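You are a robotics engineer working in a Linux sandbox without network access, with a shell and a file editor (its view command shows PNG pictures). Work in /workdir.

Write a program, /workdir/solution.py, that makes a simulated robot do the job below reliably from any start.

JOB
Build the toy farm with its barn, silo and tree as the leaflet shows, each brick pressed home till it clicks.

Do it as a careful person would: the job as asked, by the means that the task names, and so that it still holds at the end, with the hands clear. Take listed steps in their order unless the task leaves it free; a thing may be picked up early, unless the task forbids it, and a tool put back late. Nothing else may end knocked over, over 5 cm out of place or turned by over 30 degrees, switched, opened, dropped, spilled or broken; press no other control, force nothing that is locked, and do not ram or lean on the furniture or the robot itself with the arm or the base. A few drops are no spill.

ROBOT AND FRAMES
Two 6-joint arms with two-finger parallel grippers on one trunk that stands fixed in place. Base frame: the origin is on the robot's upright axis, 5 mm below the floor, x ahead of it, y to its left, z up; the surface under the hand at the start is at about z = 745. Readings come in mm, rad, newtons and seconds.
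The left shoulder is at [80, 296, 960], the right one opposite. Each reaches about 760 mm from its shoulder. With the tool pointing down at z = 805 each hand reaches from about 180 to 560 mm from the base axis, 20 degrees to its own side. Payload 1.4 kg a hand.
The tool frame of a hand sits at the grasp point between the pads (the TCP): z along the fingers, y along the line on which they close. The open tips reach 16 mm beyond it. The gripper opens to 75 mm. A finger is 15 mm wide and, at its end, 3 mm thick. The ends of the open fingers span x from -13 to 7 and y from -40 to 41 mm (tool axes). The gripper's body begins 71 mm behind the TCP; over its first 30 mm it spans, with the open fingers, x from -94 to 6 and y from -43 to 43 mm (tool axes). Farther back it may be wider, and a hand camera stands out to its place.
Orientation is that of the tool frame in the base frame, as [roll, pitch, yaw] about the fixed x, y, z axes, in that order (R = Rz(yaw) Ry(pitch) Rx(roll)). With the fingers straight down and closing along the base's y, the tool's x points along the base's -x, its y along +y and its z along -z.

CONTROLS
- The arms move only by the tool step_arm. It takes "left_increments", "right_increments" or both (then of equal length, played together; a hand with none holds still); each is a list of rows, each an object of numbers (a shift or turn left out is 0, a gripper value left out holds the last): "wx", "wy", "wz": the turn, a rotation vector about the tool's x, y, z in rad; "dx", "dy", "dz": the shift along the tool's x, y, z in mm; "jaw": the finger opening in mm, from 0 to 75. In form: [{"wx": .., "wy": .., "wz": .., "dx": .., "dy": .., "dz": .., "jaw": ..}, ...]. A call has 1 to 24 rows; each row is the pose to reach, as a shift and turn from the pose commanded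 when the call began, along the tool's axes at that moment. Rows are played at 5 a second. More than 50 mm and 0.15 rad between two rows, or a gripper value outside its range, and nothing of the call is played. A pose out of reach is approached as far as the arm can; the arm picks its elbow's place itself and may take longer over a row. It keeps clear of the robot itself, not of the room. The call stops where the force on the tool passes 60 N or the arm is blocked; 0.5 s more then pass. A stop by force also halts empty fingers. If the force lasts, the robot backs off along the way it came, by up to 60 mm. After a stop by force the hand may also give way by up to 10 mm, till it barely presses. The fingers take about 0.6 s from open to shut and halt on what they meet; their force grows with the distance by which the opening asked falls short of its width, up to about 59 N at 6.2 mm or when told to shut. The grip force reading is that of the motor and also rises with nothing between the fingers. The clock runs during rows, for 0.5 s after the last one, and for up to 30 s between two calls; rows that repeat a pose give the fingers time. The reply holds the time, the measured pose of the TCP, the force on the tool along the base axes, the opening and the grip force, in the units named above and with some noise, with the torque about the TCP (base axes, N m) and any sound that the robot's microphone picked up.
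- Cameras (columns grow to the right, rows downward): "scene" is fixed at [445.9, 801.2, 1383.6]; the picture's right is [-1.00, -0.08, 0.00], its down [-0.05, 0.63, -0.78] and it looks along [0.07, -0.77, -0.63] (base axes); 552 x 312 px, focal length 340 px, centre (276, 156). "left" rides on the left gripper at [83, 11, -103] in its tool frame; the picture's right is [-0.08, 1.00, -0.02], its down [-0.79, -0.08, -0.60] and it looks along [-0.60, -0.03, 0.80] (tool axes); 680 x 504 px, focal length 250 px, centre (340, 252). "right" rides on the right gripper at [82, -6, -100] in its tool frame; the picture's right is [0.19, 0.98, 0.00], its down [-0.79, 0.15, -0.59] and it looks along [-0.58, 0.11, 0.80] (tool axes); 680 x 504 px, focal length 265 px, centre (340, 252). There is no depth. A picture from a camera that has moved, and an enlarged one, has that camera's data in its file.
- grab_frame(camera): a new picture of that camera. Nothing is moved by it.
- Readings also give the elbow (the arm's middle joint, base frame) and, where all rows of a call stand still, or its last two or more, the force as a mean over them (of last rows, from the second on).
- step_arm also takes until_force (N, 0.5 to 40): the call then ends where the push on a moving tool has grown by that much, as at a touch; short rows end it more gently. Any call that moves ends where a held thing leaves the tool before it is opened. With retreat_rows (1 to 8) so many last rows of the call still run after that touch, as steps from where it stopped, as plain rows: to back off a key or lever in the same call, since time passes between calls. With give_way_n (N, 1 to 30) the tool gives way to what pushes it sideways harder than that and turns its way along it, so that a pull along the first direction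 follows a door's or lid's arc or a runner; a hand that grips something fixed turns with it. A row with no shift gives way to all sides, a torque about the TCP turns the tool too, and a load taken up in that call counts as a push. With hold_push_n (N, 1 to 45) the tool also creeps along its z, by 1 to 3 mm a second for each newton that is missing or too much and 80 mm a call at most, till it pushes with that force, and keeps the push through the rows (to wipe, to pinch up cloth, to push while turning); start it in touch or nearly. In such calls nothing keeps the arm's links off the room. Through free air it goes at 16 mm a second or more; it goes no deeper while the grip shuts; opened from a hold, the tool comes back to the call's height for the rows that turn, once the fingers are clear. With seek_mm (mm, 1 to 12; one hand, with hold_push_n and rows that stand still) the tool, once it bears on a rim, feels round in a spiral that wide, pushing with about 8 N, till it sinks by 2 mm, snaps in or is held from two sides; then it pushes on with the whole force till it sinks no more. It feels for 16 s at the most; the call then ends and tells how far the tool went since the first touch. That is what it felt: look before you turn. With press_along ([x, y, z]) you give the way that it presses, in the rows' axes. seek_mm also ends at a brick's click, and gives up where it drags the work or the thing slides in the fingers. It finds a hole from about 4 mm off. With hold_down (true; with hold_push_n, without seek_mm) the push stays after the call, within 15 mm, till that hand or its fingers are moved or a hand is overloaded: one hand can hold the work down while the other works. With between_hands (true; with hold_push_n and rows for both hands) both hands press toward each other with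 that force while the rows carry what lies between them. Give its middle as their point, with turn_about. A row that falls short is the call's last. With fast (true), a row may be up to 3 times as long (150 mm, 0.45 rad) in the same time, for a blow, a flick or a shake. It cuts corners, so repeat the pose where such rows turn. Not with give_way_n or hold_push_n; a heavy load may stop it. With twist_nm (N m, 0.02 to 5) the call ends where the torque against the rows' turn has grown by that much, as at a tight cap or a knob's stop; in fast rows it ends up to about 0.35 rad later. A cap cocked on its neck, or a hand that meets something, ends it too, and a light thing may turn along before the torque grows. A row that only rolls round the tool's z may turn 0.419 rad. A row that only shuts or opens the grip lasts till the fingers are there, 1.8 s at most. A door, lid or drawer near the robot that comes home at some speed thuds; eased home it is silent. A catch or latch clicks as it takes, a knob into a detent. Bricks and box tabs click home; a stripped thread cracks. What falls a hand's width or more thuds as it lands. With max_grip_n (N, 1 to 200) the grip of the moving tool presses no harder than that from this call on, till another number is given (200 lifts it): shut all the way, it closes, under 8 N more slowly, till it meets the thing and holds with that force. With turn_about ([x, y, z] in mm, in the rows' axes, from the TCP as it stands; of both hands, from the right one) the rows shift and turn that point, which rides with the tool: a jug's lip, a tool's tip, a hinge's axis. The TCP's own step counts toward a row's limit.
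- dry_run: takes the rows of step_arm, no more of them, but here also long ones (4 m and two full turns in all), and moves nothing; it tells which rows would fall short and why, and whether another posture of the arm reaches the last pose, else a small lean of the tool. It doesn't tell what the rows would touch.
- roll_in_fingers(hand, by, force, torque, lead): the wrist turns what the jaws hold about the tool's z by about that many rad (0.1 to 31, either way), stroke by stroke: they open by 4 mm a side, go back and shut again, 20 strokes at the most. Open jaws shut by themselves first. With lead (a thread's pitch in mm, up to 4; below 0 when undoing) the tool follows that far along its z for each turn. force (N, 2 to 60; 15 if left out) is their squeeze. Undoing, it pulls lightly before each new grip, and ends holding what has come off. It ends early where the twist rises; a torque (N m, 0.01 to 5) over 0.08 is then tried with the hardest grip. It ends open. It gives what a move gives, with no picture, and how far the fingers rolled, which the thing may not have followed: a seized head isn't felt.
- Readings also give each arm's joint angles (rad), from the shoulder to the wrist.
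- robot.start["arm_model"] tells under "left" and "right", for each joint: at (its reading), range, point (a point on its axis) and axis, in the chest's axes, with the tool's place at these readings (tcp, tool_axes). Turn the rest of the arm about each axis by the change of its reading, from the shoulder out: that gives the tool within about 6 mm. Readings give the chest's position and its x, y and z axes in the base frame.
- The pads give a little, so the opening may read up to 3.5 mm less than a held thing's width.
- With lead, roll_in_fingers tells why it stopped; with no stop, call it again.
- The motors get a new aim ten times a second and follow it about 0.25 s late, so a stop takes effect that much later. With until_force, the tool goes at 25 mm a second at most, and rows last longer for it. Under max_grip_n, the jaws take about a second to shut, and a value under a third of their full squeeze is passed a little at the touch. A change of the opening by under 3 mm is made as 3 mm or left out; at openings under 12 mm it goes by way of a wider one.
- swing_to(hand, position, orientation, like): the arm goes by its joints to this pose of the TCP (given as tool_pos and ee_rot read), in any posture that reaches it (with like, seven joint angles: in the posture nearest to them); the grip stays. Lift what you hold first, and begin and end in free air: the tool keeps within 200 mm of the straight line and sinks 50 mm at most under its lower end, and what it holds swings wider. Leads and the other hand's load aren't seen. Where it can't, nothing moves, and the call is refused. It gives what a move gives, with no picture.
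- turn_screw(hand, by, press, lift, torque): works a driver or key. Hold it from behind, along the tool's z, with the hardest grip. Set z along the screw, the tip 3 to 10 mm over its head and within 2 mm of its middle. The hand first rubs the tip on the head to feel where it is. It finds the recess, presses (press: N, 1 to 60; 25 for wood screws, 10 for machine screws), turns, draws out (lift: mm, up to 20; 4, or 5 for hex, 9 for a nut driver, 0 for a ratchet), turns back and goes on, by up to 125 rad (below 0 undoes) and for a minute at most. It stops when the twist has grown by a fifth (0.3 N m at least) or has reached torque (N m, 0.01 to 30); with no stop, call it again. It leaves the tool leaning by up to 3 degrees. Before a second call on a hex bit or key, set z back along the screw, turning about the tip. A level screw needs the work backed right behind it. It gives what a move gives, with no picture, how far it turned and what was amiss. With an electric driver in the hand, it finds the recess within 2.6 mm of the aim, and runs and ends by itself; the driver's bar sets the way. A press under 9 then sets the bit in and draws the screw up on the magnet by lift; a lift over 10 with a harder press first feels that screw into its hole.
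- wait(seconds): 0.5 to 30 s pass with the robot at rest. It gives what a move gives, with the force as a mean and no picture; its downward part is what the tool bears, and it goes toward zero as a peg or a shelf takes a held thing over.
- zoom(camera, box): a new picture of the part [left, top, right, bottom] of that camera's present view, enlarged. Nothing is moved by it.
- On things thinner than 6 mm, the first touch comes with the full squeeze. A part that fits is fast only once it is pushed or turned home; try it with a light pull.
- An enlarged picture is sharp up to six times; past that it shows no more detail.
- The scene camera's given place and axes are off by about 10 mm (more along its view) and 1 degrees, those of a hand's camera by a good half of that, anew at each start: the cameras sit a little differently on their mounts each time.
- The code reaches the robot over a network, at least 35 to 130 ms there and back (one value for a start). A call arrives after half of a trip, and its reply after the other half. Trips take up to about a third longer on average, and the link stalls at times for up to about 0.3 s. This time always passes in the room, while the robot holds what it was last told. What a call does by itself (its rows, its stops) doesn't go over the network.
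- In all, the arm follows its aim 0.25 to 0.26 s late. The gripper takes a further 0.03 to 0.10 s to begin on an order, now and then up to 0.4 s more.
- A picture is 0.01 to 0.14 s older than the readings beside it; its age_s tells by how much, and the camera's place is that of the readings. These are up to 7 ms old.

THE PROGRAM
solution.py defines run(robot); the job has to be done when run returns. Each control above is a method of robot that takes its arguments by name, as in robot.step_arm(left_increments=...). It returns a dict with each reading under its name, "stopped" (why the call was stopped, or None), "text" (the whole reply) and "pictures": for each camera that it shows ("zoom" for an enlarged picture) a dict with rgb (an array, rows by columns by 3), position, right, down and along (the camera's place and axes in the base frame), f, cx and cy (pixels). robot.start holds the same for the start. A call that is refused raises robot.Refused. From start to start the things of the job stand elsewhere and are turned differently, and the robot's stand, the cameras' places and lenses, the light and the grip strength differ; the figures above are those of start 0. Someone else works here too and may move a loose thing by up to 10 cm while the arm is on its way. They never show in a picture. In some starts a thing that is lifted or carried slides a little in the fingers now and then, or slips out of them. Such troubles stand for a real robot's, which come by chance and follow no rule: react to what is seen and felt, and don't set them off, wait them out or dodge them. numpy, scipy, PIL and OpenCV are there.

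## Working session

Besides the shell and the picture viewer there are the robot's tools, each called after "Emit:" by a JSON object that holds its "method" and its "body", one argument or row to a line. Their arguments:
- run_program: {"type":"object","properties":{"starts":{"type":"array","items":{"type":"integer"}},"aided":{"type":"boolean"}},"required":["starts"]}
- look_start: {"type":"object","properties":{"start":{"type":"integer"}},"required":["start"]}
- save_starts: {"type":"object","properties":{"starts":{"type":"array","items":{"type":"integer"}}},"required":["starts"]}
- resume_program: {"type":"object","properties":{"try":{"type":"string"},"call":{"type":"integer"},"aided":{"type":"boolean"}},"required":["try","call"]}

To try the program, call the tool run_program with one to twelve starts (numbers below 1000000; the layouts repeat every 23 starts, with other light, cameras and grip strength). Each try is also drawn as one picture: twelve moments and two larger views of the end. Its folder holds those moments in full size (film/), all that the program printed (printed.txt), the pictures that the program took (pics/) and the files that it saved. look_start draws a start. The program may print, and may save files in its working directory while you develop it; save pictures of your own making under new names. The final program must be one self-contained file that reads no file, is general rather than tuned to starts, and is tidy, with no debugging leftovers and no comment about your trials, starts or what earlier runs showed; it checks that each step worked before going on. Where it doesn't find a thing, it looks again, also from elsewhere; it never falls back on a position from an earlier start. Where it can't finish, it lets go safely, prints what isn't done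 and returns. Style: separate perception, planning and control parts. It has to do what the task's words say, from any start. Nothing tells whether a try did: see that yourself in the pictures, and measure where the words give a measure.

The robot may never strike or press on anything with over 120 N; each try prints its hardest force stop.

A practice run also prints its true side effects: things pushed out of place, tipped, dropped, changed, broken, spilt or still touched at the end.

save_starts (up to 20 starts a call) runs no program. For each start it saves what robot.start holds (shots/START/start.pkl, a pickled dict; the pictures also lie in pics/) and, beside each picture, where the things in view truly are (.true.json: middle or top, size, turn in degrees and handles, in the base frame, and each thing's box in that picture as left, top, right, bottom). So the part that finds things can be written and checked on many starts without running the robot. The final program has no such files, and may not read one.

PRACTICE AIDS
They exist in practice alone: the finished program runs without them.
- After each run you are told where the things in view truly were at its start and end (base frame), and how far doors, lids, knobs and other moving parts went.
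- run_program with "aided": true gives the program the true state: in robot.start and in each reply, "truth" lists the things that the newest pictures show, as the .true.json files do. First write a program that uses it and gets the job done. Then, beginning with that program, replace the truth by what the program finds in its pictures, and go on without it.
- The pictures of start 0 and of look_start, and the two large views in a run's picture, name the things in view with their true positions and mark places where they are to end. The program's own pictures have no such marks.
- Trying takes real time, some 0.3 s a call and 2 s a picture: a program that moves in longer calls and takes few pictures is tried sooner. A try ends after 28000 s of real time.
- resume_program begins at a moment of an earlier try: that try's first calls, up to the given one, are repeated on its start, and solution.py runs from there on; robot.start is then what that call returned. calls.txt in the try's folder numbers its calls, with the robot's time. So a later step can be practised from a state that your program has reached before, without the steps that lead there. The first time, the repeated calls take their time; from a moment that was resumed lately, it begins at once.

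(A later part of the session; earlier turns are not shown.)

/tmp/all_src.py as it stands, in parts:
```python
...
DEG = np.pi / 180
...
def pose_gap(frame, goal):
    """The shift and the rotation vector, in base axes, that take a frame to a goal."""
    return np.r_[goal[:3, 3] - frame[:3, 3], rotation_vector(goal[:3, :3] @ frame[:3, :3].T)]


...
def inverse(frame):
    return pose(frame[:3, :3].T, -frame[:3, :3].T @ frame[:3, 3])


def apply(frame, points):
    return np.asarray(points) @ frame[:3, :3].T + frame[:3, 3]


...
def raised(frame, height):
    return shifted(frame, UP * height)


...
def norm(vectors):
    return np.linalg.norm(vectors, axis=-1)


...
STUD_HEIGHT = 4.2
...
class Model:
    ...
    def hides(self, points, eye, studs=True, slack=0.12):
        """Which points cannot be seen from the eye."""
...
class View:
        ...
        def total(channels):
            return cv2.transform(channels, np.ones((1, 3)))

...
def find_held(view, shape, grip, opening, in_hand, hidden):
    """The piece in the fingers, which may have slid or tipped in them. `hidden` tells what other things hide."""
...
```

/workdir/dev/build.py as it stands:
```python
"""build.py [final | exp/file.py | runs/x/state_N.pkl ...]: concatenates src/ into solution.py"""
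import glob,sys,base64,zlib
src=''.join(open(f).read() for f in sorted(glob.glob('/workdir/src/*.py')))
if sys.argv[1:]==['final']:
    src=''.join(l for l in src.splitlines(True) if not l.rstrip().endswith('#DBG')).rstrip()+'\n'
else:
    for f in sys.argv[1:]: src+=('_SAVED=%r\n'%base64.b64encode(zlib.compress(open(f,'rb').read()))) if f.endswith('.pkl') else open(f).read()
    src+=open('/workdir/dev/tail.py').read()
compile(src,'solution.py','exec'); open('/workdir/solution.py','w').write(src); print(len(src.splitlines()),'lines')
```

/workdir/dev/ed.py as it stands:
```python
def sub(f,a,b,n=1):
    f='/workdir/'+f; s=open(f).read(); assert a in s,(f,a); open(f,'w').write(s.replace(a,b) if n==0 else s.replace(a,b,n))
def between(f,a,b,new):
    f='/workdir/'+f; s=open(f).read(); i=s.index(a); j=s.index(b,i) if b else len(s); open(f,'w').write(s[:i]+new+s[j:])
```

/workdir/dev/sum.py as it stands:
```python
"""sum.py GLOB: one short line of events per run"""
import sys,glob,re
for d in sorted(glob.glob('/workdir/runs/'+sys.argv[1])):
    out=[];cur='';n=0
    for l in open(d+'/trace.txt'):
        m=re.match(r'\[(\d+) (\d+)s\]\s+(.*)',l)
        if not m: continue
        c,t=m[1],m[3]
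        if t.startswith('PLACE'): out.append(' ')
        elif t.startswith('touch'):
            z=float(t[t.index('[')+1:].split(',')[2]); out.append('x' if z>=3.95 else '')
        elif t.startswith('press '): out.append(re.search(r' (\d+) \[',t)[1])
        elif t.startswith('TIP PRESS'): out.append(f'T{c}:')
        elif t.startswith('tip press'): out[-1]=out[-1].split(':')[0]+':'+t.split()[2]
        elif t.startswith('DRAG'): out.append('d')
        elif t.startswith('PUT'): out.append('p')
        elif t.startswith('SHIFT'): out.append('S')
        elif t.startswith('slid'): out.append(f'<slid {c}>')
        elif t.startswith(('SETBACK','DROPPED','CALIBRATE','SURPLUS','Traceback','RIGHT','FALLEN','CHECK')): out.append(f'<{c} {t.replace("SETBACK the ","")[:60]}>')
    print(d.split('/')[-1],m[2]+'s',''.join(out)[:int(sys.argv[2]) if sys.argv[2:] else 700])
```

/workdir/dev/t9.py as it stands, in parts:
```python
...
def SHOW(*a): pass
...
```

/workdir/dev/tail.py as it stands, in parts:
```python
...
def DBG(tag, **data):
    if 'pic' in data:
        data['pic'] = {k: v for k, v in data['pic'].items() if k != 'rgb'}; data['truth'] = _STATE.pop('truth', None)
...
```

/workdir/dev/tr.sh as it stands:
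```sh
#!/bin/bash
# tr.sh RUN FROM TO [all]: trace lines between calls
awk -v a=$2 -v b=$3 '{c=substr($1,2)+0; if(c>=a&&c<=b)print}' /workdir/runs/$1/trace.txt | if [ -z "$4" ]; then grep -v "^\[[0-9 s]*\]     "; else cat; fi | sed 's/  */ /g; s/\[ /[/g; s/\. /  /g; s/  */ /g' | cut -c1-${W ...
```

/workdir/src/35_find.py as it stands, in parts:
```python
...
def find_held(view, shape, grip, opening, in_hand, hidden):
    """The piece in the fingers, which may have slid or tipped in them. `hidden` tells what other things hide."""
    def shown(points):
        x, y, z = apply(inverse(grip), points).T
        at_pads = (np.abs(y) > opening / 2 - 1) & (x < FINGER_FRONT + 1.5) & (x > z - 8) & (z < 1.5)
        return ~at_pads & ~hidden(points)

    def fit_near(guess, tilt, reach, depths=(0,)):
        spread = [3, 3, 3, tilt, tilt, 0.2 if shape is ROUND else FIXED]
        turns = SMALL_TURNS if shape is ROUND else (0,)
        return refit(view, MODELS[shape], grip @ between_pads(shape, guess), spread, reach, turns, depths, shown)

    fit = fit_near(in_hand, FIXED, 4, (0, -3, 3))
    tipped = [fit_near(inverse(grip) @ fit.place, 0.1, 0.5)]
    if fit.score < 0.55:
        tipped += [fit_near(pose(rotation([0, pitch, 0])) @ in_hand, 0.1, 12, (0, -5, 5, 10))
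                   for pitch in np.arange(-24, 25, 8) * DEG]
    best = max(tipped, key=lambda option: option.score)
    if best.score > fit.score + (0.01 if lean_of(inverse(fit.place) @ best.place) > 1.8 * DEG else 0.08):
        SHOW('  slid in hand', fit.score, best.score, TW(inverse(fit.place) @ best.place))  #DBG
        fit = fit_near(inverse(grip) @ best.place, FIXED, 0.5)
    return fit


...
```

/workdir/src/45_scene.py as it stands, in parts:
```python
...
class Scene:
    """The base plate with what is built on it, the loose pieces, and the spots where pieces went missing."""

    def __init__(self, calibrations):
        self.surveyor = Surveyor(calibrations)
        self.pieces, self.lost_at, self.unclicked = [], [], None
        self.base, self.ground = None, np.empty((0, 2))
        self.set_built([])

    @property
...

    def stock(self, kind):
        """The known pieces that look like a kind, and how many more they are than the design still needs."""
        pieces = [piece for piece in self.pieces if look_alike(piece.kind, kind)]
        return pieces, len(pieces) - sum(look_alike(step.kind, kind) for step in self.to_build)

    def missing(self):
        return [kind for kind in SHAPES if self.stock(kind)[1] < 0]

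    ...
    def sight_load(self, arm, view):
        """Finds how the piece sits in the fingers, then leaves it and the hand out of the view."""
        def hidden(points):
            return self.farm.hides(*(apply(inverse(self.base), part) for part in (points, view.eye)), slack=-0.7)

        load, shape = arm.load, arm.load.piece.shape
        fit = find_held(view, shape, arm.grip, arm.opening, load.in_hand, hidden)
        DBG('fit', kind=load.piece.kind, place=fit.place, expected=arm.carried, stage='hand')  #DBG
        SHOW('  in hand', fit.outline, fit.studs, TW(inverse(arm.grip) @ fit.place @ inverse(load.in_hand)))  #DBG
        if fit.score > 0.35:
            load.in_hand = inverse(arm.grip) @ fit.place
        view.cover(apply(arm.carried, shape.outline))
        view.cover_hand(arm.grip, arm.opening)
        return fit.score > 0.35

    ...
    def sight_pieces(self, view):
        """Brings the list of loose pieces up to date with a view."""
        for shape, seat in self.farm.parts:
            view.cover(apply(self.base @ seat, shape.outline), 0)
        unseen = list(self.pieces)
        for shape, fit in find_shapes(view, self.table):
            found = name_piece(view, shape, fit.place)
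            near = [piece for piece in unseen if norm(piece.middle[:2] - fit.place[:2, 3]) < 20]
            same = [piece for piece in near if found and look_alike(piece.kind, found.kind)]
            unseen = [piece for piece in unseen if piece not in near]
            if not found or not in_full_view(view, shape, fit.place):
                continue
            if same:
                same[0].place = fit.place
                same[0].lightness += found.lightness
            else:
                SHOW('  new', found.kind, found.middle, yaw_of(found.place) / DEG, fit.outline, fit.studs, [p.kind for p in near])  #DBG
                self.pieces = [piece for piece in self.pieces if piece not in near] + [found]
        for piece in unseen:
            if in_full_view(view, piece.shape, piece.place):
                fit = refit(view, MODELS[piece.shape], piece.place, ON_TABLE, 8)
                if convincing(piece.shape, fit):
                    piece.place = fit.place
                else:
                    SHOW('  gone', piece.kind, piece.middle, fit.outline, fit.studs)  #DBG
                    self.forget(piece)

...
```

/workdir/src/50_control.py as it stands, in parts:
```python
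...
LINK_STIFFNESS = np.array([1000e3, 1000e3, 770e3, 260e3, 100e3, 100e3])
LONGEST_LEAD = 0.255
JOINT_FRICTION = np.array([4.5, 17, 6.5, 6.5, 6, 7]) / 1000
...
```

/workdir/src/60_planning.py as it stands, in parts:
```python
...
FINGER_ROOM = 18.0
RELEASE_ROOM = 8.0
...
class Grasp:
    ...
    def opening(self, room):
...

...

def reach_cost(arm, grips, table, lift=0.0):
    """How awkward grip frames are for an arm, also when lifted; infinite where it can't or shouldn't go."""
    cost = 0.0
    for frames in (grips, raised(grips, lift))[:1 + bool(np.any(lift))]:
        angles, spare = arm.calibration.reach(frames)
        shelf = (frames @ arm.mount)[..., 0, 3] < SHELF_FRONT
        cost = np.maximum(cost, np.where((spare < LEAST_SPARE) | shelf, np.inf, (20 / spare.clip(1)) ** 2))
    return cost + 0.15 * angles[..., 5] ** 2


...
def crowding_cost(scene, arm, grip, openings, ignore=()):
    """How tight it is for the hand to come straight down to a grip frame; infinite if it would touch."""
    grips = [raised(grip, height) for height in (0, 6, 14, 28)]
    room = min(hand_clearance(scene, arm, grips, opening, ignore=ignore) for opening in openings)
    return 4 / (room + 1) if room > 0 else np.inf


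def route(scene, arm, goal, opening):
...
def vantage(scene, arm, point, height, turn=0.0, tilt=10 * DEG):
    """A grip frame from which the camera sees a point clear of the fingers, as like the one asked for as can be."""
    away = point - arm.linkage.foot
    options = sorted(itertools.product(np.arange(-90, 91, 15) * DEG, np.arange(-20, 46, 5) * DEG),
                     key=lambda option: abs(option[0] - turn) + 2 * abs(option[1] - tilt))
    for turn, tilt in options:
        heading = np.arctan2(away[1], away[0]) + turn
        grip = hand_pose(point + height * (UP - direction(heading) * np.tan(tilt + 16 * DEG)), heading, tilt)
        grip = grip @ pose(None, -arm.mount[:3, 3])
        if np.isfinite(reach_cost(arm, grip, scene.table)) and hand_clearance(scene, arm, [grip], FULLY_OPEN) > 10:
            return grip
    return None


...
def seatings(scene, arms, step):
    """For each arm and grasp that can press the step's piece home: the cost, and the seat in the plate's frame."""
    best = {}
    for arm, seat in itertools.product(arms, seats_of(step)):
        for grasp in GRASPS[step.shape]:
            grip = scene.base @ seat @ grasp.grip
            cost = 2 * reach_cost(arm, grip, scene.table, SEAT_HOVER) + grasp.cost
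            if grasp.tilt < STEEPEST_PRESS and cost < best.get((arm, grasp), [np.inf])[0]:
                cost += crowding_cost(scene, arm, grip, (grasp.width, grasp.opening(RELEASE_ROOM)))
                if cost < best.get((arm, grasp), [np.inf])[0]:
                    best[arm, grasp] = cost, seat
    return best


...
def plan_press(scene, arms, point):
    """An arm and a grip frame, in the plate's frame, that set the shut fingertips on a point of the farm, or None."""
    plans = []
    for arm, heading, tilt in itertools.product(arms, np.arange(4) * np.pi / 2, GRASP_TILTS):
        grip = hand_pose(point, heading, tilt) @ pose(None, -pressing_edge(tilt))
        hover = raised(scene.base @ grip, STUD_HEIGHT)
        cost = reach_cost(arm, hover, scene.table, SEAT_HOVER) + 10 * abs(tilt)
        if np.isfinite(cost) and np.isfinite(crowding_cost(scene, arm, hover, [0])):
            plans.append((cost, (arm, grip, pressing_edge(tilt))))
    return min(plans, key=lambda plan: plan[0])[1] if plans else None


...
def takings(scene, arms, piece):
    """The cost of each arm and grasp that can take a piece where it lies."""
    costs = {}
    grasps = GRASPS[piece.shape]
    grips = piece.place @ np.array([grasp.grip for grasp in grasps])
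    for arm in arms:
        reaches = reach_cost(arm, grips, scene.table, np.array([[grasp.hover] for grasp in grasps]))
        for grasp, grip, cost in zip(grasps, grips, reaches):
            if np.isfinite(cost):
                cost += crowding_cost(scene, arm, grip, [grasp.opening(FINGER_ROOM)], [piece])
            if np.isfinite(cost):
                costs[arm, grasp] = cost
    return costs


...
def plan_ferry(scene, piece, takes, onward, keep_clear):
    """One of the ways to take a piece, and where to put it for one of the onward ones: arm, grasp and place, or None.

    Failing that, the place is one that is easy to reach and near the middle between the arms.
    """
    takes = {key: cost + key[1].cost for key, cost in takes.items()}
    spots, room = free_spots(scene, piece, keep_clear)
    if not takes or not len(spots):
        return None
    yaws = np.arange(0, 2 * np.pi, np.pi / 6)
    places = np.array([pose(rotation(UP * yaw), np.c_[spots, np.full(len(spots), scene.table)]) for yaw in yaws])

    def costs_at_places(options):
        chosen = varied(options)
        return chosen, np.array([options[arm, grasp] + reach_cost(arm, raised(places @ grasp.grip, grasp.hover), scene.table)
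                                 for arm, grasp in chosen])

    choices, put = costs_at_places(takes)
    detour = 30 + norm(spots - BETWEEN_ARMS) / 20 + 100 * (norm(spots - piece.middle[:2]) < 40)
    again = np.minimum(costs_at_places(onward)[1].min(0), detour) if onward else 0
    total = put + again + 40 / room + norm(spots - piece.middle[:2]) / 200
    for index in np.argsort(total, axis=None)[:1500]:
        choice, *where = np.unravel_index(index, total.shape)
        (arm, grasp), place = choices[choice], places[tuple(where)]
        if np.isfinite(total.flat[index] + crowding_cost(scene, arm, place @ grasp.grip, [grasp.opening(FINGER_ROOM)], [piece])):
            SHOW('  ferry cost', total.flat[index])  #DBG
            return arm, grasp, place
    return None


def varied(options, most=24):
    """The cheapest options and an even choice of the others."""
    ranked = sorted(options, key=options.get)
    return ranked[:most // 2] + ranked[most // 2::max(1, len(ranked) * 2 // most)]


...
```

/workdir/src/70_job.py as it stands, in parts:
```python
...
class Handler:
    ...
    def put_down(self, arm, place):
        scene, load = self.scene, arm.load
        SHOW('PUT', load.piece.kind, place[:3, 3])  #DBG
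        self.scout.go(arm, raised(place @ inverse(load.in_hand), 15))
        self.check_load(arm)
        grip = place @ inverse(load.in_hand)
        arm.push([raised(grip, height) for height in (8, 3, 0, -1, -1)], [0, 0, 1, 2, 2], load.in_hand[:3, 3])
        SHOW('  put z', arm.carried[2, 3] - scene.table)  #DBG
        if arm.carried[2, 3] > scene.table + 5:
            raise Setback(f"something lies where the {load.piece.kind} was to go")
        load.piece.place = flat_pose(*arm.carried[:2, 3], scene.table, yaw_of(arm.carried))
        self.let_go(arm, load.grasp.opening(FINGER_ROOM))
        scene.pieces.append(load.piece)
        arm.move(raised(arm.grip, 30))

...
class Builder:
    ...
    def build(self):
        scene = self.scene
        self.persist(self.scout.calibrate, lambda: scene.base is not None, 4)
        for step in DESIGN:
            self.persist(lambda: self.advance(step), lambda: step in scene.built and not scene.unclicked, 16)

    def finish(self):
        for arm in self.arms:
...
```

```bash
cd /workdir && cat > /tmp/e1.py <<'EOF'
exec(open('/workdir/dev/ed.py').read())
import re
sub('src/50_control.py','LONGEST_LEAD = 0.255','LONGEST_LEAD = 0.225')
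# reach_cost without table
for f in ('src/60_planning.py',):
    s=open('/workdir/'+f).read()
    s=s.replace('def reach_cost(arm, grips, table, lift=0.0)','def reach_cost(arm, grips, lift=0.0)')
    out=[]
    for l in s.split('\n'):
        if 'reach_cost(' in l: l=l.replace(', scene.table, ',', ').replace(', scene.table)',')')
        out.append(l)
    open('/workdir/'+f,'w').write('\n'.join(out))
sub('src/45_scene.py','''        self.pieces, self.lost_at, self.unclicked = [], [], None
''','''        self.pieces, self.lost_at, self.mishaps, self.unclicked = [], [], [], None
''')
sub('src/45_scene.py','''    """The base plate with what is built on it, the loose pieces, and the spots where pieces went missing."""''',
'''    """The base plate with what is built on it, the loose pieces, and where pieces went missing or a hand had trouble."""''')
sub('src/45_scene.py','''        def hidden(points):
            return self.farm.hides(*(apply(inverse(self.base), part) for part in (points, view.eye)), slack=-0.7)

        load, shape = arm.load, arm.load.piece.shape
        fit = find_held(view, shape, arm.grip, arm.opening, load.in_hand, hidden)
''','''        load, shape = arm.load, arm.load.piece.shape
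        fit = find_held(view, shape, arm.grip, arm.opening, load.in_hand, lambda points: self.behind_farm(points, view.eye))
''')
sub('src/45_scene.py','''    def stock(self, kind):''','''    def behind_farm(self, points, eye, studs=True):
        return self.farm.hides(*(apply(inverse(self.base), part) for part in (points, eye)), studs, slack=-0.7)

    def stock(self, kind):''')
sub('src/60_planning.py','''    return 4 / (room + 1) if room > 0 else np.inf

''','''    return 4 / (room + 1) + mishap_cost(scene, grip) if room > 0 else np.inf


def mishap_cost(scene, grip):
    """Makes a new try differ from those that failed."""
    gaps = [pose_gap(grip, mishap) for mishap in scene.mishaps]
    return sum(3 * np.exp(-(norm(gap[:2]) / 40) ** 2 - (norm(gap[3:]) / (25 * DEG)) ** 2) for gap in gaps)


def sight_cost(scene, arm, shape, place, grasp):
    """How much of a grasped piece the farm hides from the hand's camera."""
    eye = (place @ grasp.grip @ arm.mount)[:3, 3]
    share = scene.behind_farm(apply(raised(place, STUD_HEIGHT), shape.skin * [0.9, 0.9, 1]), eye, studs=False).mean()
    return 8 * share ** 2 / (1.01 - share)

''')
sub('src/60_planning.py','''                cost += crowding_cost(scene, arm, grip, (grasp.width, grasp.opening(RELEASE_ROOM)))
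''','''                cost += crowding_cost(scene, arm, grip, (grasp.width, grasp.opening(RELEASE_ROOM)))
                cost += sight_cost(scene, arm, step.shape, scene.base @ seat, grasp)
''')
sub('src/60_planning.py','''                costs[arm, grasp] = cost
''','''                costs[arm, grasp] = cost + sight_cost(scene, arm, piece.shape, piece.place, grasp)
''')
sub('src/70_job.py','''                continue
            if arm.load and arm.load.on_studs:''','''                continue
            scene.mishaps.append(arm.grip)
            if arm.load and arm.load.on_studs:''')
sub('src/70_job.py','''and not scene.unclicked, 16)
''','''and not scene.unclicked, 16)
            scene.mishaps.clear()
''')
EOF
python /tmp/e1.py && grep -n "reach_cost(" src/*.py | cut -c1-190 && python dev/build.py && python dev/t9.py 5 17 13
```

```text
src/60_planning.py:59:def reach_cost(arm, grips, lift=0.0):
src/60_planning.py:130:        if np.isfinite(reach_cost(arm, grip)) and hand_clearance(scene, arm, [grip], FULLY_OPEN) > 10:
src/60_planning.py:146:            cost = 2 * reach_cost(arm, grip, SEAT_HOVER) + grasp.cost
src/60_planning.py:169:        cost = reach_cost(arm, hover, SEAT_HOVER) + 10 * abs(tilt)
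src/60_planning.py:186:        reaches = reach_cost(arm, grips, np.array([[grasp.hover] for grasp in grasps]))
src/60_planning.py:243:        return chosen, np.array([options[arm, grasp] + reach_cost(arm, raised(places @ grasp.grip, grasp.hover))
src/60_planning.py:275:            cost = reach_cost(arm, first, DRAG_HOVER) + 3 * tilt
src/60_planning.py:296:            plans.append((reach_cost(arm, ends, HOVER).max() + norm(point) / 20 + 3 * abs(tilt), arm, grip))
src/60_planning.py:315:        easiest = np.min([reach_cost(arm, raised(bases @ grips, SEAT_HOVER)).min(1) for arm in arms], 0)
2337 lines
5 shift [  12 -120    0] 1 0.5 | R16 R16 r39R16 l8R16 l16R8 DRAG663 R24 l8R16 r24R16 DRAG640 DRAG607 l8R16 R16 R24 r32R8 - - - - - | 21
17 shift [-84  48   0] 0 0.5 | r8L16 L24 r8L16 r32L24 r8L16 L8 L8 DRAG622 r8L16 DRAG658 DRAG666 L8 L16 L16 l32L16 - - - - - | 21
13 shift [-96  12   0] 1 0.5 | R8 L8 L8 L8 L16 L8 R8 r24R8 L8 L8 L8 l39L16 L16 R24 L24 - - - - - | 17
```

```bash
cd /workdir && cat > /tmp/e2.py <<'EOF'
exec(open('/workdir/dev/ed.py').read())
between('src/60_planning.py','''    for index in np.argsort(total, axis=None)[:1500]:''','''def varied''','''    least, plan = np.inf, None
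    for index in np.argsort(total, axis=None)[:1500]:
        if total.flat[index] + 0.5 >= least:
            break
        choice, *where = np.unravel_index(index, total.shape)
        (arm, grasp), place = choices[choice], places[tuple(where)]
        cost = total.flat[index] + sight_cost(scene, arm, piece.shape, place, grasp)
        cost += crowding_cost(scene, arm, place @ grasp.grip, [grasp.opening(FINGER_ROOM)], [piece])
        if cost < least:
            least, plan = cost, (arm, grasp, place)
    SHOW('  ferry cost', least)  #DBG
    return plan


''')
sub('src/60_planning.py','''        if np.isfinite(cost) and np.isfinite(crowding_cost(scene, arm, hover, [0])):
            plans''','''        cost += crowding_cost(scene, arm, hover, [0])
        if np.isfinite(cost):
            plans''')
sub('src/35_find.py','(0.01 if lean_of','(0.025 if lean_of')
EOF
python /tmp/e2.py && python dev/build.py && python dev/t9.py 5 17
```

```text
2343 lines
5 shift [  12 -120    0] 1 0.5 | R16 R16 r39R16 l8R16 l16R8 DRAG663 R24 l8R16 r24R16 DRAG640 DRAG607 l8R16 R16 R24 r32R8 - - - - - | 23
17 shift [-84  48   0] 0 0.5 | r8L16 L24 r8L16 r32L24 r8L16 L8 L8 DRAG622 r8L16 DRAG658 DRAG666 L8 L16 L16 l32L16 - - - - - | 22
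```

Emit:
{"method": "run_program", "body": {
  "starts": [63,51,59,65,55,53,54,56],
  "aided": true
}}

```text
start 63: the program ran to its end; ended at 1176 s after 993 calls; force stops 0; side effects: none; picture: runs/021_start63/film.png
truly, at the start (base frame, mm): beige base plate middle [542.0, 104.0, 748.0], turned -72.0 degrees; red two-by-three brick middle [443.0, -148.0, 754.0], turned -29.0 degrees; red two-by-three brick middle [457.0, -351.0, 754.0], turned -128.0 degrees; yellow two-by-two brick middle [615.0, 234.0, 754.0], turned 151.0 degrees; red two-by-three brick middle [402.0, -253.0, 754.0], turned 93.0 degrees; red two-by-three brick middle [630.0, -52.0, 754.0], turned -20.0 degrees; white three-by-six building plate middle [405.0, 318.0, 748.0], turned -17.0 degrees; red two-by-three brick middle [649.0, -278.0, 754.0], turned -149.0 degrees; grey two-by-three sloped brick middle [430.0, -4.0, 754.0], turned 51.0 degrees; grey two-by-three sloped brick middle [659.0, 10.0, 754.0], turned -16.0 degrees; grey two-by-three sloped brick middle [478.0, -241.0, 754.0], turned -11.0 degrees; grey two-by-three sloped brick middle [700.0, 454.0, 754.0], turned -8.0 degrees; white two-by-three building tile middle [378.0, 488.0, 746.0], turned -129.0 degrees; blue round brick middle [407.0, 385.0, 754.0], turned -4.0 degrees; white round brick middle [497.0, 375.0, 754.0], turned 40.0 degrees; blue round brick middle [605.0, 527.0, 754.0], turned 68.0 degrees
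truly, at the end (base frame, mm): beige base plate middle [427.0, 174.0, 748.0], turned -65.0 degrees; red two-by-three brick middle [421.0, 243.0, 780.0], turned 25.0 degrees; red two-by-three brick middle [449.0, 185.0, 761.0], turned -155.0 degrees; red two-by-three brick middle [421.0, 243.0, 761.0], turned -155.0 degrees; red two-by-three brick middle [630.0, -52.0, 754.0], turned -20.0 degrees; white three-by-six building plate middle [435.0, 214.0, 793.0], turned -65.0 degrees; red two-by-three brick middle [449.0, 185.0, 780.0], turned -155.0 degrees; grey two-by-three sloped brick middle [430.0, -4.0, 754.0], turned 51.0 degrees; grey two-by-three sloped brick middle [659.0, 10.0, 754.0], turned -16.0 degrees; grey two-by-three sloped brick middle [478.0, -241.0, 754.0], turned -11.0 degrees; grey two-by-three sloped brick middle [700.0, 454.0, 754.0], turned -8.0 degrees; white two-by-three building tile middle [378.0, 488.0, 746.0], turned -129.0 degrees; blue round brick middle [407.0, 385.0, 754.0], turned -4.0 degrees; white round brick middle [497.0, 375.0, 754.0], turned 40.0 degrees; blue round brick middle [605.0, 527.0, 754.0], turned 68.0 degrees; white round brick middle [460.0, -72.0, 754.0], turned -2.0 degrees
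Giving up: the white plate of step 4 did not click.
Not done: grey slope of step 5, red brick of step 5, grey slope of step 5, grey slope of step 6, grey slope of step 6, white tile of step 7,

start 51: the program ran to its end; ended at 1243 s after 977 calls; force stops 0; side effects: none; picture: runs/021_start51/film.png
truly, at the start (base frame, mm): beige base plate middle [475.0, -15.0, 755.0], turned -157.0 degrees; red two-by-three brick middle [582.0, 280.0, 761.0], turned -117.0 degrees; red two-by-three brick middle [619.0, -82.0, 761.0], turned 163.0 degrees; yellow two-by-two brick middle [434.0, -356.0, 761.0], turned -68.0 degrees; red two-by-three brick middle [530.0, -498.0, 761.0], turned 136.0 degrees; red two-by-three brick middle [515.0, 140.0, 761.0], turned -142.0 degrees; white three-by-six building plate middle [723.0, 291.0, 755.0], turned -91.0 degrees; red two-by-three brick middle [425.0, 407.0, 761.0], turned -120.0 degrees; grey two-by-three sloped brick middle [671.0, -491.0, 761.0], turned 178.0 degrees; grey two-by-three sloped brick middle [667.0, -292.0, 761.0], turned 90.0 degrees; grey two-by-three sloped brick middle [432.0, -255.0, 761.0], turned 91.0 degrees; grey two-by-three sloped brick middle [606.0, -371.0, 761.0], turned 17.0 degrees; white two-by-three building tile middle [403.0, 231.0, 753.0], turned 72.0 degrees; blue round brick middle [637.0, -160.0, 761.0], turned -173.0 degrees; white round brick middle [398.0, 141.0, 761.0], turned 179.0 degrees; blue round brick middle [489.0, -189.0, 761.0], turned 73.0 degrees
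truly, at the end (base frame, mm): beige base plate middle [468.0, -100.0, 755.0], turned -156.0 degrees; red two-by-three brick middle [477.0, -122.0, 787.0], turned -66.0 degrees; red two-by-three brick middle [507.0, -109.0, 812.0], turned 114.0 degrees; yellow two-by-two brick middle [510.0, -116.0, 768.0], turned -66.0 degrees; red two-by-three brick middle [536.0, -95.0, 767.0], turned 114.0 degrees; red two-by-three brick middle [536.0, -95.0, 787.0], turned 114.0 degrees; white three-by-six building plate middle [507.0, -109.0, 799.0], turned 24.0 degrees; red two-by-three brick middle [477.0, -122.0, 767.0], turned 114.0 degrees; grey two-by-three sloped brick middle [492.0, -115.0, 832.0], turned -156.0 degrees; grey two-by-three sloped brick middle [521.0, -102.0, 832.0], turned 24.0 degrees; grey two-by-three sloped brick middle [536.0, -95.0, 812.0], turned 24.0 degrees; grey two-by-three sloped brick middle [477.0, -122.0, 812.0], turned -156.0 degrees; white two-by-three building tile middle [507.0, -109.0, 842.0], turned -66.0 degrees; blue round brick middle [422.0, -156.0, 806.0], turned -156.0 degrees; white round brick middle [422.0, -156.0, 825.0], turned 114.0 degrees; white round brick middle [422.0, -155.0, 787.0], turned 114.0 degrees
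Not done:

start 59: the program ran to its end; ended at 1009 s after 881 calls; force stops 1, the hardest at 60 N; side effects: none; picture: runs/021_start59/film.png
truly, at the start (base frame, mm): beige base plate middle [517.0, 16.0, 748.0], turned -5.0 degrees; red two-by-three brick middle [545.0, 295.0, 755.0], turned -11.0 degrees; red two-by-three brick middle [542.0, 432.0, 755.0], turned 2.0 degrees; yellow two-by-two brick middle [315.0, 520.0, 755.0], turned 23.0 degrees; red two-by-three brick middle [381.0, 64.0, 755.0], turned -166.0 degrees; red two-by-three brick middle [592.0, -143.0, 755.0], turned -12.0 degrees; white three-by-six building plate middle [403.0, 190.0, 748.0], turned -92.0 degrees; red two-by-three brick middle [470.0, -105.0, 755.0], turned 106.0 degrees; grey two-by-three sloped brick middle [424.0, 322.0, 755.0], turned 136.0 degrees; grey two-by-three sloped brick middle [510.0, 224.0, 755.0], turned -84.0 degrees; grey two-by-three sloped brick middle [442.0, -255.0, 755.0], turned -173.0 degrees; grey two-by-three sloped brick middle [281.0, 370.0, 755.0], turned 16.0 degrees; white two-by-three building tile middle [658.0, 436.0, 746.0], turned 118.0 degrees; blue round brick middle [312.0, 23.0, 755.0], turned -168.0 degrees; white round brick middle [572.0, -210.0, 755.0], turned -117.0 degrees; blue round brick middle [466.0, 367.0, 755.0], turned 14.0 degrees
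truly, at the end (base frame, mm): beige base plate middle [418.0, 48.0, 748.0], turned -7.0 degrees; red two-by-three brick middle [421.0, 72.0, 761.0], turned -97.0 degrees; red two-by-three brick middle [421.0, 72.0, 780.0], turned -97.0 degrees; yellow two-by-two brick middle [390.0, 84.0, 761.0], turned -7.0 degrees; red two-by-three brick middle [357.0, 80.0, 761.0], turned -97.0 degrees; red two-by-three brick middle [389.0, 76.0, 806.0], turned 83.0 degrees; white three-by-six building plate middle [389.0, 76.0, 793.0], turned -7.0 degrees; red two-by-three brick middle [357.0, 80.0, 780.0], turned 83.0 degrees; grey two-by-three sloped brick middle [357.0, 80.0, 806.0], turned 173.0 degrees; grey two-by-three sloped brick middle [421.0, 72.0, 806.0], turned -7.0 degrees; grey two-by-three sloped brick middle [373.0, 78.0, 825.0], turned 173.0 degrees; grey two-by-three sloped brick middle [405.0, 74.0, 825.0], turned -7.0 degrees; white two-by-three building tile middle [389.0, 76.0, 836.0], turned 83.0 degrees; blue round brick middle [485.0, 72.0, 800.0], turned 173.0 degrees; white round brick middle [485.0, 72.0, 780.0], turned -97.0 degrees; blue round brick middle [485.0, 72.0, 761.0], turned -7.0 degrees
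Not done:

start 65: the program ran to its end; ended at 902 s after 672 calls; force stops 0; side effects: none; picture: runs/021_start65/film.png
truly, at the start (base frame, mm): beige base plate middle [418.0, 108.0, 749.0], turned -94.0 degrees; red two-by-three brick middle [529.0, -98.0, 756.0], turned -102.0 degrees; red two-by-three brick middle [372.0, 358.0, 756.0], turned -158.0 degrees; yellow two-by-two brick middle [458.0, -154.0, 756.0], turned 21.0 degrees; red two-by-three brick middle [291.0, -256.0, 756.0], turned -66.0 degrees; red two-by-three brick middle [577.0, 226.0, 756.0], turned 101.0 degrees; white three-by-six building plate middle [464.0, 458.0, 749.0], turned 95.0 degrees; red two-by-three brick middle [367.0, -255.0, 756.0], turned -178.0 degrees; grey two-by-three sloped brick middle [324.0, 584.0, 756.0], turned 120.0 degrees; grey two-by-three sloped brick middle [565.0, 121.0, 756.0], turned -127.0 degrees; grey two-by-three sloped brick middle [392.0, 285.0, 756.0], turned 3.0 degrees; grey two-by-three sloped brick middle [309.0, -9.0, 756.0], turned -131.0 degrees; white two-by-three building tile middle [323.0, 227.0, 747.0], turned -68.0 degrees; blue round brick middle [409.0, -28.0, 756.0], turned -47.0 degrees; white round brick middle [418.0, -301.0, 756.0], turned 136.0 degrees; blue round brick middle [626.0, -292.0, 756.0], turned -39.0 degrees
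truly, at the end (base frame, mm): beige base plate middle [415.0, 108.0, 749.0], turned -94.0 degrees; red two-by-three brick middle [439.0, 107.0, 781.0], turned -4.0 degrees; red two-by-three brick middle [443.0, 171.0, 762.0], turned 176.0 degrees; yellow two-by-two brick middle [449.0, 138.0, 762.0], turned -4.0 degrees; red two-by-three brick middle [443.0, 171.0, 781.0], turned -4.0 degrees; red two-by-three brick middle [439.0, 107.0, 762.0], turned -4.0 degrees; white three-by-six building plate middle [441.0, 139.0, 794.0], turned -94.0 degrees; red two-by-three brick middle [441.0, 139.0, 807.0], turned 176.0 degrees; grey two-by-three sloped brick middle [442.0, 155.0, 826.0], turned 86.0 degrees; grey two-by-three sloped brick middle [440.0, 123.0, 826.0], turned -93.0 degrees; grey two-by-three sloped brick middle [439.0, 107.0, 807.0], turned -94.0 degrees; grey two-by-three sloped brick middle [443.0, 171.0, 807.0], turned 86.0 degrees; white two-by-three building tile middle [441.0, 139.0, 837.0], turned -4.0 degrees; blue round brick middle [443.0, 42.0, 762.0], turned -4.0 degrees; white round brick middle [443.0, 42.0, 820.0], turned 176.0 degrees; blue round brick middle [443.0, 42.0, 801.0], turned -4.0 degrees
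Not done:

start 55: the program ran to its end; ended at 1180 s after 990 calls; force stops 0; side effects: none; picture: runs/021_start55/film.png
truly, at the start (base frame, mm): beige base plate middle [520.0, 88.0, 751.0], turned -160.0 degrees; red two-by-three brick middle [424.0, -47.0, 758.0], turned 142.0 degrees; red two-by-three brick middle [568.0, 452.0, 758.0], turned 48.0 degrees; yellow two-by-two brick middle [445.0, 379.0, 758.0], turned 141.0 degrees; red two-by-three brick middle [370.0, 472.0, 758.0], turned 41.0 degrees; red two-by-three brick middle [343.0, 97.0, 758.0], turned 150.0 degrees; white three-by-six building plate middle [276.0, 574.0, 751.0], turned -154.0 degrees; red two-by-three brick middle [443.0, 268.0, 758.0], turned -122.0 degrees; grey two-by-three sloped brick middle [513.0, -167.0, 758.0], turned 124.0 degrees; grey two-by-three sloped brick middle [551.0, -38.0, 758.0], turned -68.0 degrees; grey two-by-three sloped brick middle [630.0, 141.0, 758.0], turned 41.0 degrees; grey two-by-three sloped brick middle [650.0, -294.0, 758.0], turned -137.0 degrees; white two-by-three building tile middle [496.0, 303.0, 749.0], turned -37.0 degrees; blue round brick middle [390.0, 161.0, 758.0], turned -87.0 degrees; white round brick middle [412.0, -174.0, 758.0], turned -64.0 degrees; blue round brick middle [546.0, 232.0, 758.0], turned -116.0 degrees
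truly, at the end (base frame, mm): beige base plate middle [464.0, 134.0, 751.0], turned -161.0 degrees; red two-by-three brick middle [532.0, 132.0, 783.0], turned 109.0 degrees; red two-by-three brick middle [502.0, 122.0, 809.0], turned 109.0 degrees; yellow two-by-two brick middle [505.0, 114.0, 764.0], turned 109.0 degrees; red two-by-three brick middle [472.0, 111.0, 783.0], turned -71.0 degrees; red two-by-three brick middle [532.0, 132.0, 764.0], turned 109.0 degrees; white three-by-six building plate middle [502.0, 122.0, 796.0], turned -161.0 degrees; red two-by-three brick middle [472.0, 111.0, 764.0], turned -71.0 degrees; grey two-by-three sloped brick middle [532.0, 132.0, 809.0], turned 19.0 degrees; grey two-by-three sloped brick middle [517.0, 127.0, 828.0], turned 19.0 degrees; grey two-by-three sloped brick middle [487.0, 116.0, 828.0], turned -161.0 degrees; grey two-by-three sloped brick middle [472.0, 111.0, 809.0], turned -161.0 degrees; white two-by-three building tile middle [502.0, 122.0, 839.0], turned -71.0 degrees; blue round brick middle [414.0, 83.0, 764.0], turned -161.0 degrees; white round brick middle [414.0, 83.0, 822.0], turned -71.0 degrees; blue round brick middle [414.0, 83.0, 803.0], turned -161.0 degrees
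Not done:

start 53: the program ran to its end; ended at 1068 s after 865 calls; force stops 0; side effects: none; picture: runs/021_start53/film.png
truly, at the start (base frame, mm): beige base plate middle [488.0, 81.0, 751.0], turned -80.0 degrees; red two-by-three brick middle [380.0, 197.0, 758.0], turned 143.0 degrees; red two-by-three brick middle [374.0, -275.0, 758.0], turned 109.0 degrees; yellow two-by-two brick middle [335.0, 141.0, 758.0], turned -111.0 degrees; red two-by-three brick middle [329.0, 261.0, 758.0], turned -34.0 degrees; red two-by-three brick middle [387.0, 340.0, 758.0], turned 113.0 degrees; white three-by-six building plate middle [451.0, 462.0, 751.0], turned 162.0 degrees; red two-by-three brick middle [614.0, 96.0, 758.0], turned -94.0 degrees; grey two-by-three sloped brick middle [513.0, -191.0, 758.0], turned -24.0 degrees; grey two-by-three sloped brick middle [365.0, 22.0, 758.0], turned 64.0 degrees; grey two-by-three sloped brick middle [421.0, 245.0, 758.0], turned 88.0 degrees; grey two-by-three sloped brick middle [605.0, -212.0, 758.0], turned -95.0 degrees; white two-by-three building tile middle [349.0, 535.0, 749.0], turned -56.0 degrees; blue round brick middle [525.0, 259.0, 758.0], turned -10.0 degrees; white round brick middle [577.0, 185.0, 758.0], turned 139.0 degrees; blue round brick middle [467.0, 581.0, 758.0], turned 165.0 degrees
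truly, at the end (base frame, mm): beige base plate middle [440.0, 123.0, 751.0], turned -81.0 degrees; red two-by-three brick middle [454.0, 189.0, 783.0], turned 9.0 degrees; red two-by-three brick middle [464.0, 126.0, 783.0], turned -171.0 degrees; yellow two-by-two brick middle [467.0, 159.0, 764.0], turned -171.0 degrees; red two-by-three brick middle [454.0, 189.0, 764.0], turned 9.0 degrees; red two-by-three brick middle [464.0, 126.0, 764.0], turned 9.0 degrees; white three-by-six building plate middle [459.0, 158.0, 796.0], turned 99.0 degrees; red two-by-three brick middle [459.0, 158.0, 809.0], turned -171.0 degrees; grey two-by-three sloped brick middle [457.0, 174.0, 828.0], turned 99.0 degrees; grey two-by-three sloped brick middle [454.0, 189.0, 809.0], turned 99.0 degrees; grey two-by-three sloped brick middle [464.0, 126.0, 809.0], turned -81.0 degrees; grey two-by-three sloped brick middle [462.0, 142.0, 828.0], turned -81.0 degrees; white two-by-three building tile middle [459.0, 158.0, 839.0], turned -171.0 degrees; blue round brick middle [482.0, 64.0, 764.0], turned -81.0 degrees; white round brick middle [482.0, 64.0, 783.0], turned 99.0 degrees; blue round brick middle [482.0, 64.0, 803.0], turned 99.0 degrees
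Not done:

start 54: the program ran to its end; ended at 1031 s after 916 calls; force stops 1, the hardest at 63 N; side effects: none; picture: runs/021_start54/film.png
truly, at the start (base frame, mm): beige base plate middle [422.0, 71.0, 744.0], turned -61.0 degrees; red two-by-three brick middle [323.0, -275.0, 751.0], turned -18.0 degrees; red two-by-three brick middle [481.0, -107.0, 751.0], turned 29.0 degrees; yellow two-by-two brick middle [403.0, -139.0, 751.0], turned -69.0 degrees; red two-by-three brick middle [577.0, 24.0, 751.0], turned -36.0 degrees; red two-by-three brick middle [407.0, -383.0, 751.0], turned -149.0 degrees; white three-by-six building plate middle [262.0, 391.0, 744.0], turned -128.0 degrees; red two-by-three brick middle [673.0, -192.0, 751.0], turned 83.0 degrees; grey two-by-three sloped brick middle [301.0, 156.0, 751.0], turned -90.0 degrees; grey two-by-three sloped brick middle [412.0, 381.0, 751.0], turned 151.0 degrees; grey two-by-three sloped brick middle [365.0, -70.0, 751.0], turned 27.0 degrees; grey two-by-three sloped brick middle [588.0, 108.0, 751.0], turned -121.0 degrees; white two-by-three building tile middle [407.0, 499.0, 742.0], turned -161.0 degrees; blue round brick middle [469.0, 220.0, 751.0], turned -67.0 degrees; white round brick middle [579.0, -340.0, 751.0], turned -63.0 degrees; blue round brick middle [308.0, -60.0, 751.0], turned 94.0 degrees
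truly, at the end (base frame, mm): beige base plate middle [421.0, 67.0, 744.0], turned -62.0 degrees; red two-by-three brick middle [442.0, 79.0, 757.0], turned -152.0 degrees; red two-by-three brick middle [412.0, 135.0, 757.0], turned 28.0 degrees; yellow two-by-two brick middle [434.0, 111.0, 757.0], turned -62.0 degrees; red two-by-three brick middle [442.0, 79.0, 776.0], turned -152.0 degrees; red two-by-three brick middle [412.0, 135.0, 776.0], turned -152.0 degrees; white three-by-six building plate middle [427.0, 107.0, 789.0], turned 118.0 degrees; red two-by-three brick middle [427.0, 107.0, 802.0], turned -152.0 degrees; grey two-by-three sloped brick middle [442.0, 79.0, 802.0], turned -62.0 degrees; grey two-by-three sloped brick middle [412.0, 135.0, 802.0], turned 118.0 degrees; grey two-by-three sloped brick middle [419.0, 121.0, 821.0], turned 118.0 degrees; white two-by-three building tile middle [427.0, 107.0, 832.0], turned -152.0 degrees; blue round brick middle [480.0, 26.0, 796.0], turned -61.0 degrees; white round brick middle [480.0, 26.0, 776.0], turned -62.0 degrees; blue round brick middle [480.0, 26.0, 757.0], turned 118.0 degrees; grey round brick middle [480.0, 26.0, 834.0], turned -152.0 degrees
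Not done:

start 56: the program ran to its end; ended at 1011 s after 800 calls; force stops 0; side effects: none; picture: runs/021_start56/film.png
truly, at the start (base frame, mm): beige base plate middle [470.0, 88.0, 748.0], turned -173.0 degrees; red two-by-three brick middle [502.0, -148.0, 755.0], turned 68.0 degrees; red two-by-three brick middle [462.0, -230.0, 755.0], turned 179.0 degrees; yellow two-by-two brick middle [421.0, 333.0, 755.0], turned 22.0 degrees; red two-by-three brick middle [534.0, -270.0, 755.0], turned -62.0 degrees; red two-by-three brick middle [624.0, 221.0, 755.0], turned -73.0 degrees; white three-by-six building plate middle [325.0, 245.0, 748.0], turned 93.0 degrees; red two-by-three brick middle [513.0, 290.0, 755.0], turned -10.0 degrees; grey two-by-three sloped brick middle [429.0, 453.0, 755.0], turned -111.0 degrees; grey two-by-three sloped brick middle [624.0, 366.0, 755.0], turned 174.0 degrees; grey two-by-three sloped brick middle [677.0, -63.0, 755.0], turned -14.0 degrees; grey two-by-three sloped brick middle [325.0, 348.0, 755.0], turned -31.0 degrees; white two-by-three building tile middle [570.0, 504.0, 746.0], turned 15.0 degrees; blue round brick middle [324.0, -9.0, 755.0], turned -41.0 degrees; white round brick middle [627.0, 116.0, 755.0], turned 2.0 degrees; blue round brick middle [499.0, -35.0, 755.0], turned 132.0 degrees
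truly, at the end (base frame, mm): beige base plate middle [430.0, 112.0, 748.0], turned -172.0 degrees; red two-by-three brick middle [433.0, 88.0, 761.0], turned 98.0 degrees; red two-by-three brick middle [465.0, 92.0, 806.0], turned -82.0 degrees; yellow two-by-two brick middle [466.0, 84.0, 761.0], turned 8.0 degrees; red two-by-three brick middle [433.0, 88.0, 780.0], turned -82.0 degrees; red two-by-three brick middle [496.0, 96.0, 780.0], turned -82.0 degrees; white three-by-six building plate middle [465.0, 92.0, 793.0], turned -172.0 degrees; red two-by-three brick middle [496.0, 96.0, 761.0], turned -82.0 degrees; grey two-by-three sloped brick middle [433.0, 88.0, 806.0], turned -172.0 degrees; grey two-by-three sloped brick middle [481.0, 94.0, 825.0], turned 8.0 degrees; grey two-by-three sloped brick middle [449.0, 90.0, 825.0], turned -172.0 degrees; grey two-by-three sloped brick middle [496.0, 96.0, 806.0], turned 8.0 degrees; white two-by-three building tile middle [465.0, 92.0, 836.0], turned -82.0 degrees; blue round brick middle [371.0, 72.0, 761.0], turned -82.0 degrees; white round brick middle [371.0, 72.0, 819.0], turned 7.0 degrees; blue round brick middle [371.0, 72.0, 800.0], turned -173.0 degrees
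Not done:
```

```bash
cd /workdir && python dev/sum.py '021_*' 900
```

```text
021_start51 1243s pS xx12 12p 18p 12p x18dp 30 18p x18p 18dp 18d 18p 18 12 p 12 18dp 18 12  12
021_start53 1068s pS 18 12 x12 18p x18 38 12d <slid 384>30 18p 18dp 18 18 12 12 12p 18 <slid 704>12  xxx12 12
021_start54 1031s  18 12 x24 24p x24 38 T346:38p xxx24 24 18d 24 x24 12 18 <730 left arm did not get there: stopped in row 1 (left hand): th> x12 18 12 18 T906:18
021_start55 1180s pS 18 12 x18 x24 x18 30p 18 18p 18d x18ddp 18 x18 12 12 12 12 12p 12p dp 
021_start56 1011s S 18 12 18 24 24 38 24p 24 24p x24dp 24 24 12 18 18p 18 18 18 18d 18
021_start59 1009s pS<124 left arm did not get there: stopped in row 4 (left hand): th>S<128 base plate is not where it was>S 12 12 12 12 12 18 12p x12 12  18p 12 <566 left arm did not get there: stopped in row 2 (left hand): th>  p p   x12 
021_start63 1176s pSp 18 24p 18p 18p <slid 284><slid 292>18 T351:46T364:46T377:46<394 white plate of step 4 did not click>T396:46T409:46T422:46<436 white plate of step 4 did not click>T438:46T451:46T465:46<479 white plate of step 4 did not click>T481:46T494:46T507:46<521 white plate of step 4 did not click>T523:46T536:46T549:46<562 white plate of step 4 did not click>T564:46T579:46T594:46<608 white plate of step 4 did not click>T610:46T623:46T638:46<651 white plate of step 4 did not click>T653:46T666:46T680:38<692 left arm did not get there: stopped in row 2 (left hand): th>T694:46T708:46T723:46<736 white plate of step 4 did not click>T738:46T752:46T765:46<779 white plate of step 4 did not click>T781:46T798:46T811:46<825 white plate of step 4 did not click>T827:46T840:46T853:46<867 white plate of step 4 did not click>T869:46T882:46T895:46<908 white plate of step 4 did not click>T910:46T923:46T936:46<950 w
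021_start65 902s  18p x12 18p<222 red brick is not where it was> 18 18 46 24p 18 18 18p 18 24 12 12 12 12 18 12 18 12
```

```bash
cd /workdir && dev/tr.sh 021_start63 278 364; grep -n -i click runs/021_start63/calls.txt | cut -c1-150 | head; sed -n 338,352p runs/021_start63/calls.txt | cut -c1-200
```

```text
[281 381s] gripped 46.8 [-2.3 -1.3 -2.1 0 -0 0.1]
[282 382s] PLACE red brick of step 3 left [0 0 0.]
[284 386s] slid in hand 0.57 0.66 [0.1 -0 -0 -0.1 -0.5 0 ]
[284 386s] in hand 0.73 0.57 [-0.2 -0 -0.7 -0 0.5 -0 ]
[284 386s] sighting 0.18 6
[284 386s] hover [-2.7 -3.3 21.3 -0.4 -0.9 -0.1]
[287 388s] in hand 0.69 0.59 [0 -0 -0 -0 -0 0.]
[287 388s] aligned [-0.0, 0.64, 6.94, 0.22, 0.15, 0.23]
[292 391s] slid in hand 0.61 0.71 [-0.2 -0 0.1 -0.1 1.2 0 ]
[292 391s] in hand 0.79 0.63 [-0 0 -0.1 -0 -1.2 0 ]
[292 391s] aligned [0.15, 0.6, 5.17, 0.19, 1.28, 0.26]
[297 394s] in hand 0.82 0.63 [0 0 -0 0 -0 -0.]
[297 394s] aligned [0.05, -0.93, 4.56, -0.27, 1.3, 0.3]
[300 396s] in hand 0.79 0.63 [-0 0 0.1 -0 -0 0 ]
[300 396s] aligned [-0.79, -0.77, 6.06, -0.26, 1.55, 0.24]
[302 398s] in hand 0.82 0.64 [-0 -0 0 0 -0 -0.]
[302 398s] touch red brick [-0.19, 0.08, 2.78, -0.16, 1.48, -0.09] [-1.8 -0.4 8 ] 0.0
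[304 400s] TEXT step_arm ['heard: click']
[304 400s] press red brick 18 [0 -0.1 17 ]
[307 403s] PICK white plate left [405.5 317.2 743.6] tilt 8.0 width 47.5
[309 406s] close look 0.98 1.05 [0 -0 -0 -0 -0 -0.] z -0.13
[309 406s] approach True [-0.9 -0.5 0.9] -0.12
[312 408s] close look 0.98 1.02 [0.3 0.7 0.2 0 -0 0.2] z 0.13
[316 412s] gripped 46.5 [1.1 -0.6 0.2 0.2 0.2 -0.1]
[317 413s] PLACE white plate of step 4 left [0 0 0.]
[319 416s] in hand 0.93 0.99 [-0.1 -0 -0 0 -0 -0 ]
[319 416s] sighting 0.05 7
[319 416s] hover [-0.7 2.2 19.1 0.3 0.1 0 ]
[321 417s] in hand 0.94 0.99 [0 0 -0 -0 -0 -0.]
[321 417s] aligned [0.25, 0.78, 7.51, -0.0, -0.48, 0.01]
[334 426s] in hand 0.94 1.0 [0 -0 -0 0 -0 0.]
[334 426s] aligned [0.59, -0.41, 6.79, -0.25, -0.77, 0.0]
[338 429s] in hand 0.95 1.0 [-0 0 0 0 -0 -0.]
[338 429s] aligned [0.68, 1.07, 6.81, 0.09, -0.73, 0.04]
[340 431s] in hand 0.94 1.01 [-0 0 0 -0 -0 0.]
[340 431s] touch white plate [-0.15, -0.0, 3.43, -0.13, -0.39, 0.08] [-1.2 0.3 8.5] 0.0
[345 435s] in hand 0.94 0.99 [0.2 -0 -0.4 -0 -0.1 0 ]
[345 435s] pressed so far [-0.5, -0.05, 0.56, -0.44, 0.32, 0.06] [-2 0.8 26.9]
[347 436s] in hand 0.94 0.99 [-0.2 -0 0.2 -0 -0 -0 ]
[347 436s] pressed so far [-0.12, -0.02, 0.11, -0.1, 0.12, -0.0] [-0.5 -0.2 36.3]
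[351 441s] TIP PRESS white plate of step 4 left [-32 24 55.4] 180.0
[353 443s] last built 0.97 1.07 [-0.07, -0.01, 0.13, -0.15, 0.04, 0.02]
[357 447s] tip press 12 [4.2 -1.6 13.7] [0.6 -0.4 2.2 -0.2 0.1 -0.1]
[358 448s] tip press 18 [-1.4 0.9 17.6] [0.9 -0.4 3.5 -0.2 -0.1 -0.1]
[359 449s] tip press 24 [1.6 0.2 25.1] [0.2 0.4 4 0 0.2 -0.1]
[360 450s] tip press 30 [0.4 0.8 29 ] [-1.1 1.1 2 0.2 0.4 -0.1]
[361 451s] tip press 38 [2.5 0.2 38.3] [-1.1 1.6 2.4 0.2 0 -0.1]
[362 452s] tip press 46 [1.9 -0.1 45.2] [-0.6 2 3.9 0.3 -0.1 -0 ]
[364 455s] TIP PRESS white plate of step 4 left [-63.8 24 55.4] 180.0
338 428.9 s zoom
339 430.7 s step_arm
340 430.7 s zoom
341 431.8 s step_arm
342 432.8 s step_arm
343 433.7 s step_arm
344 434.7 s step_arm
345 434.8 s zoom
346 435.9 s step_arm
347 435.9 s zoom
348 437.0 s step_arm
349 438.8 s step_arm
350 440.0 s step_arm
351 441.2 s step_arm
352 442.7 s step_arm
```

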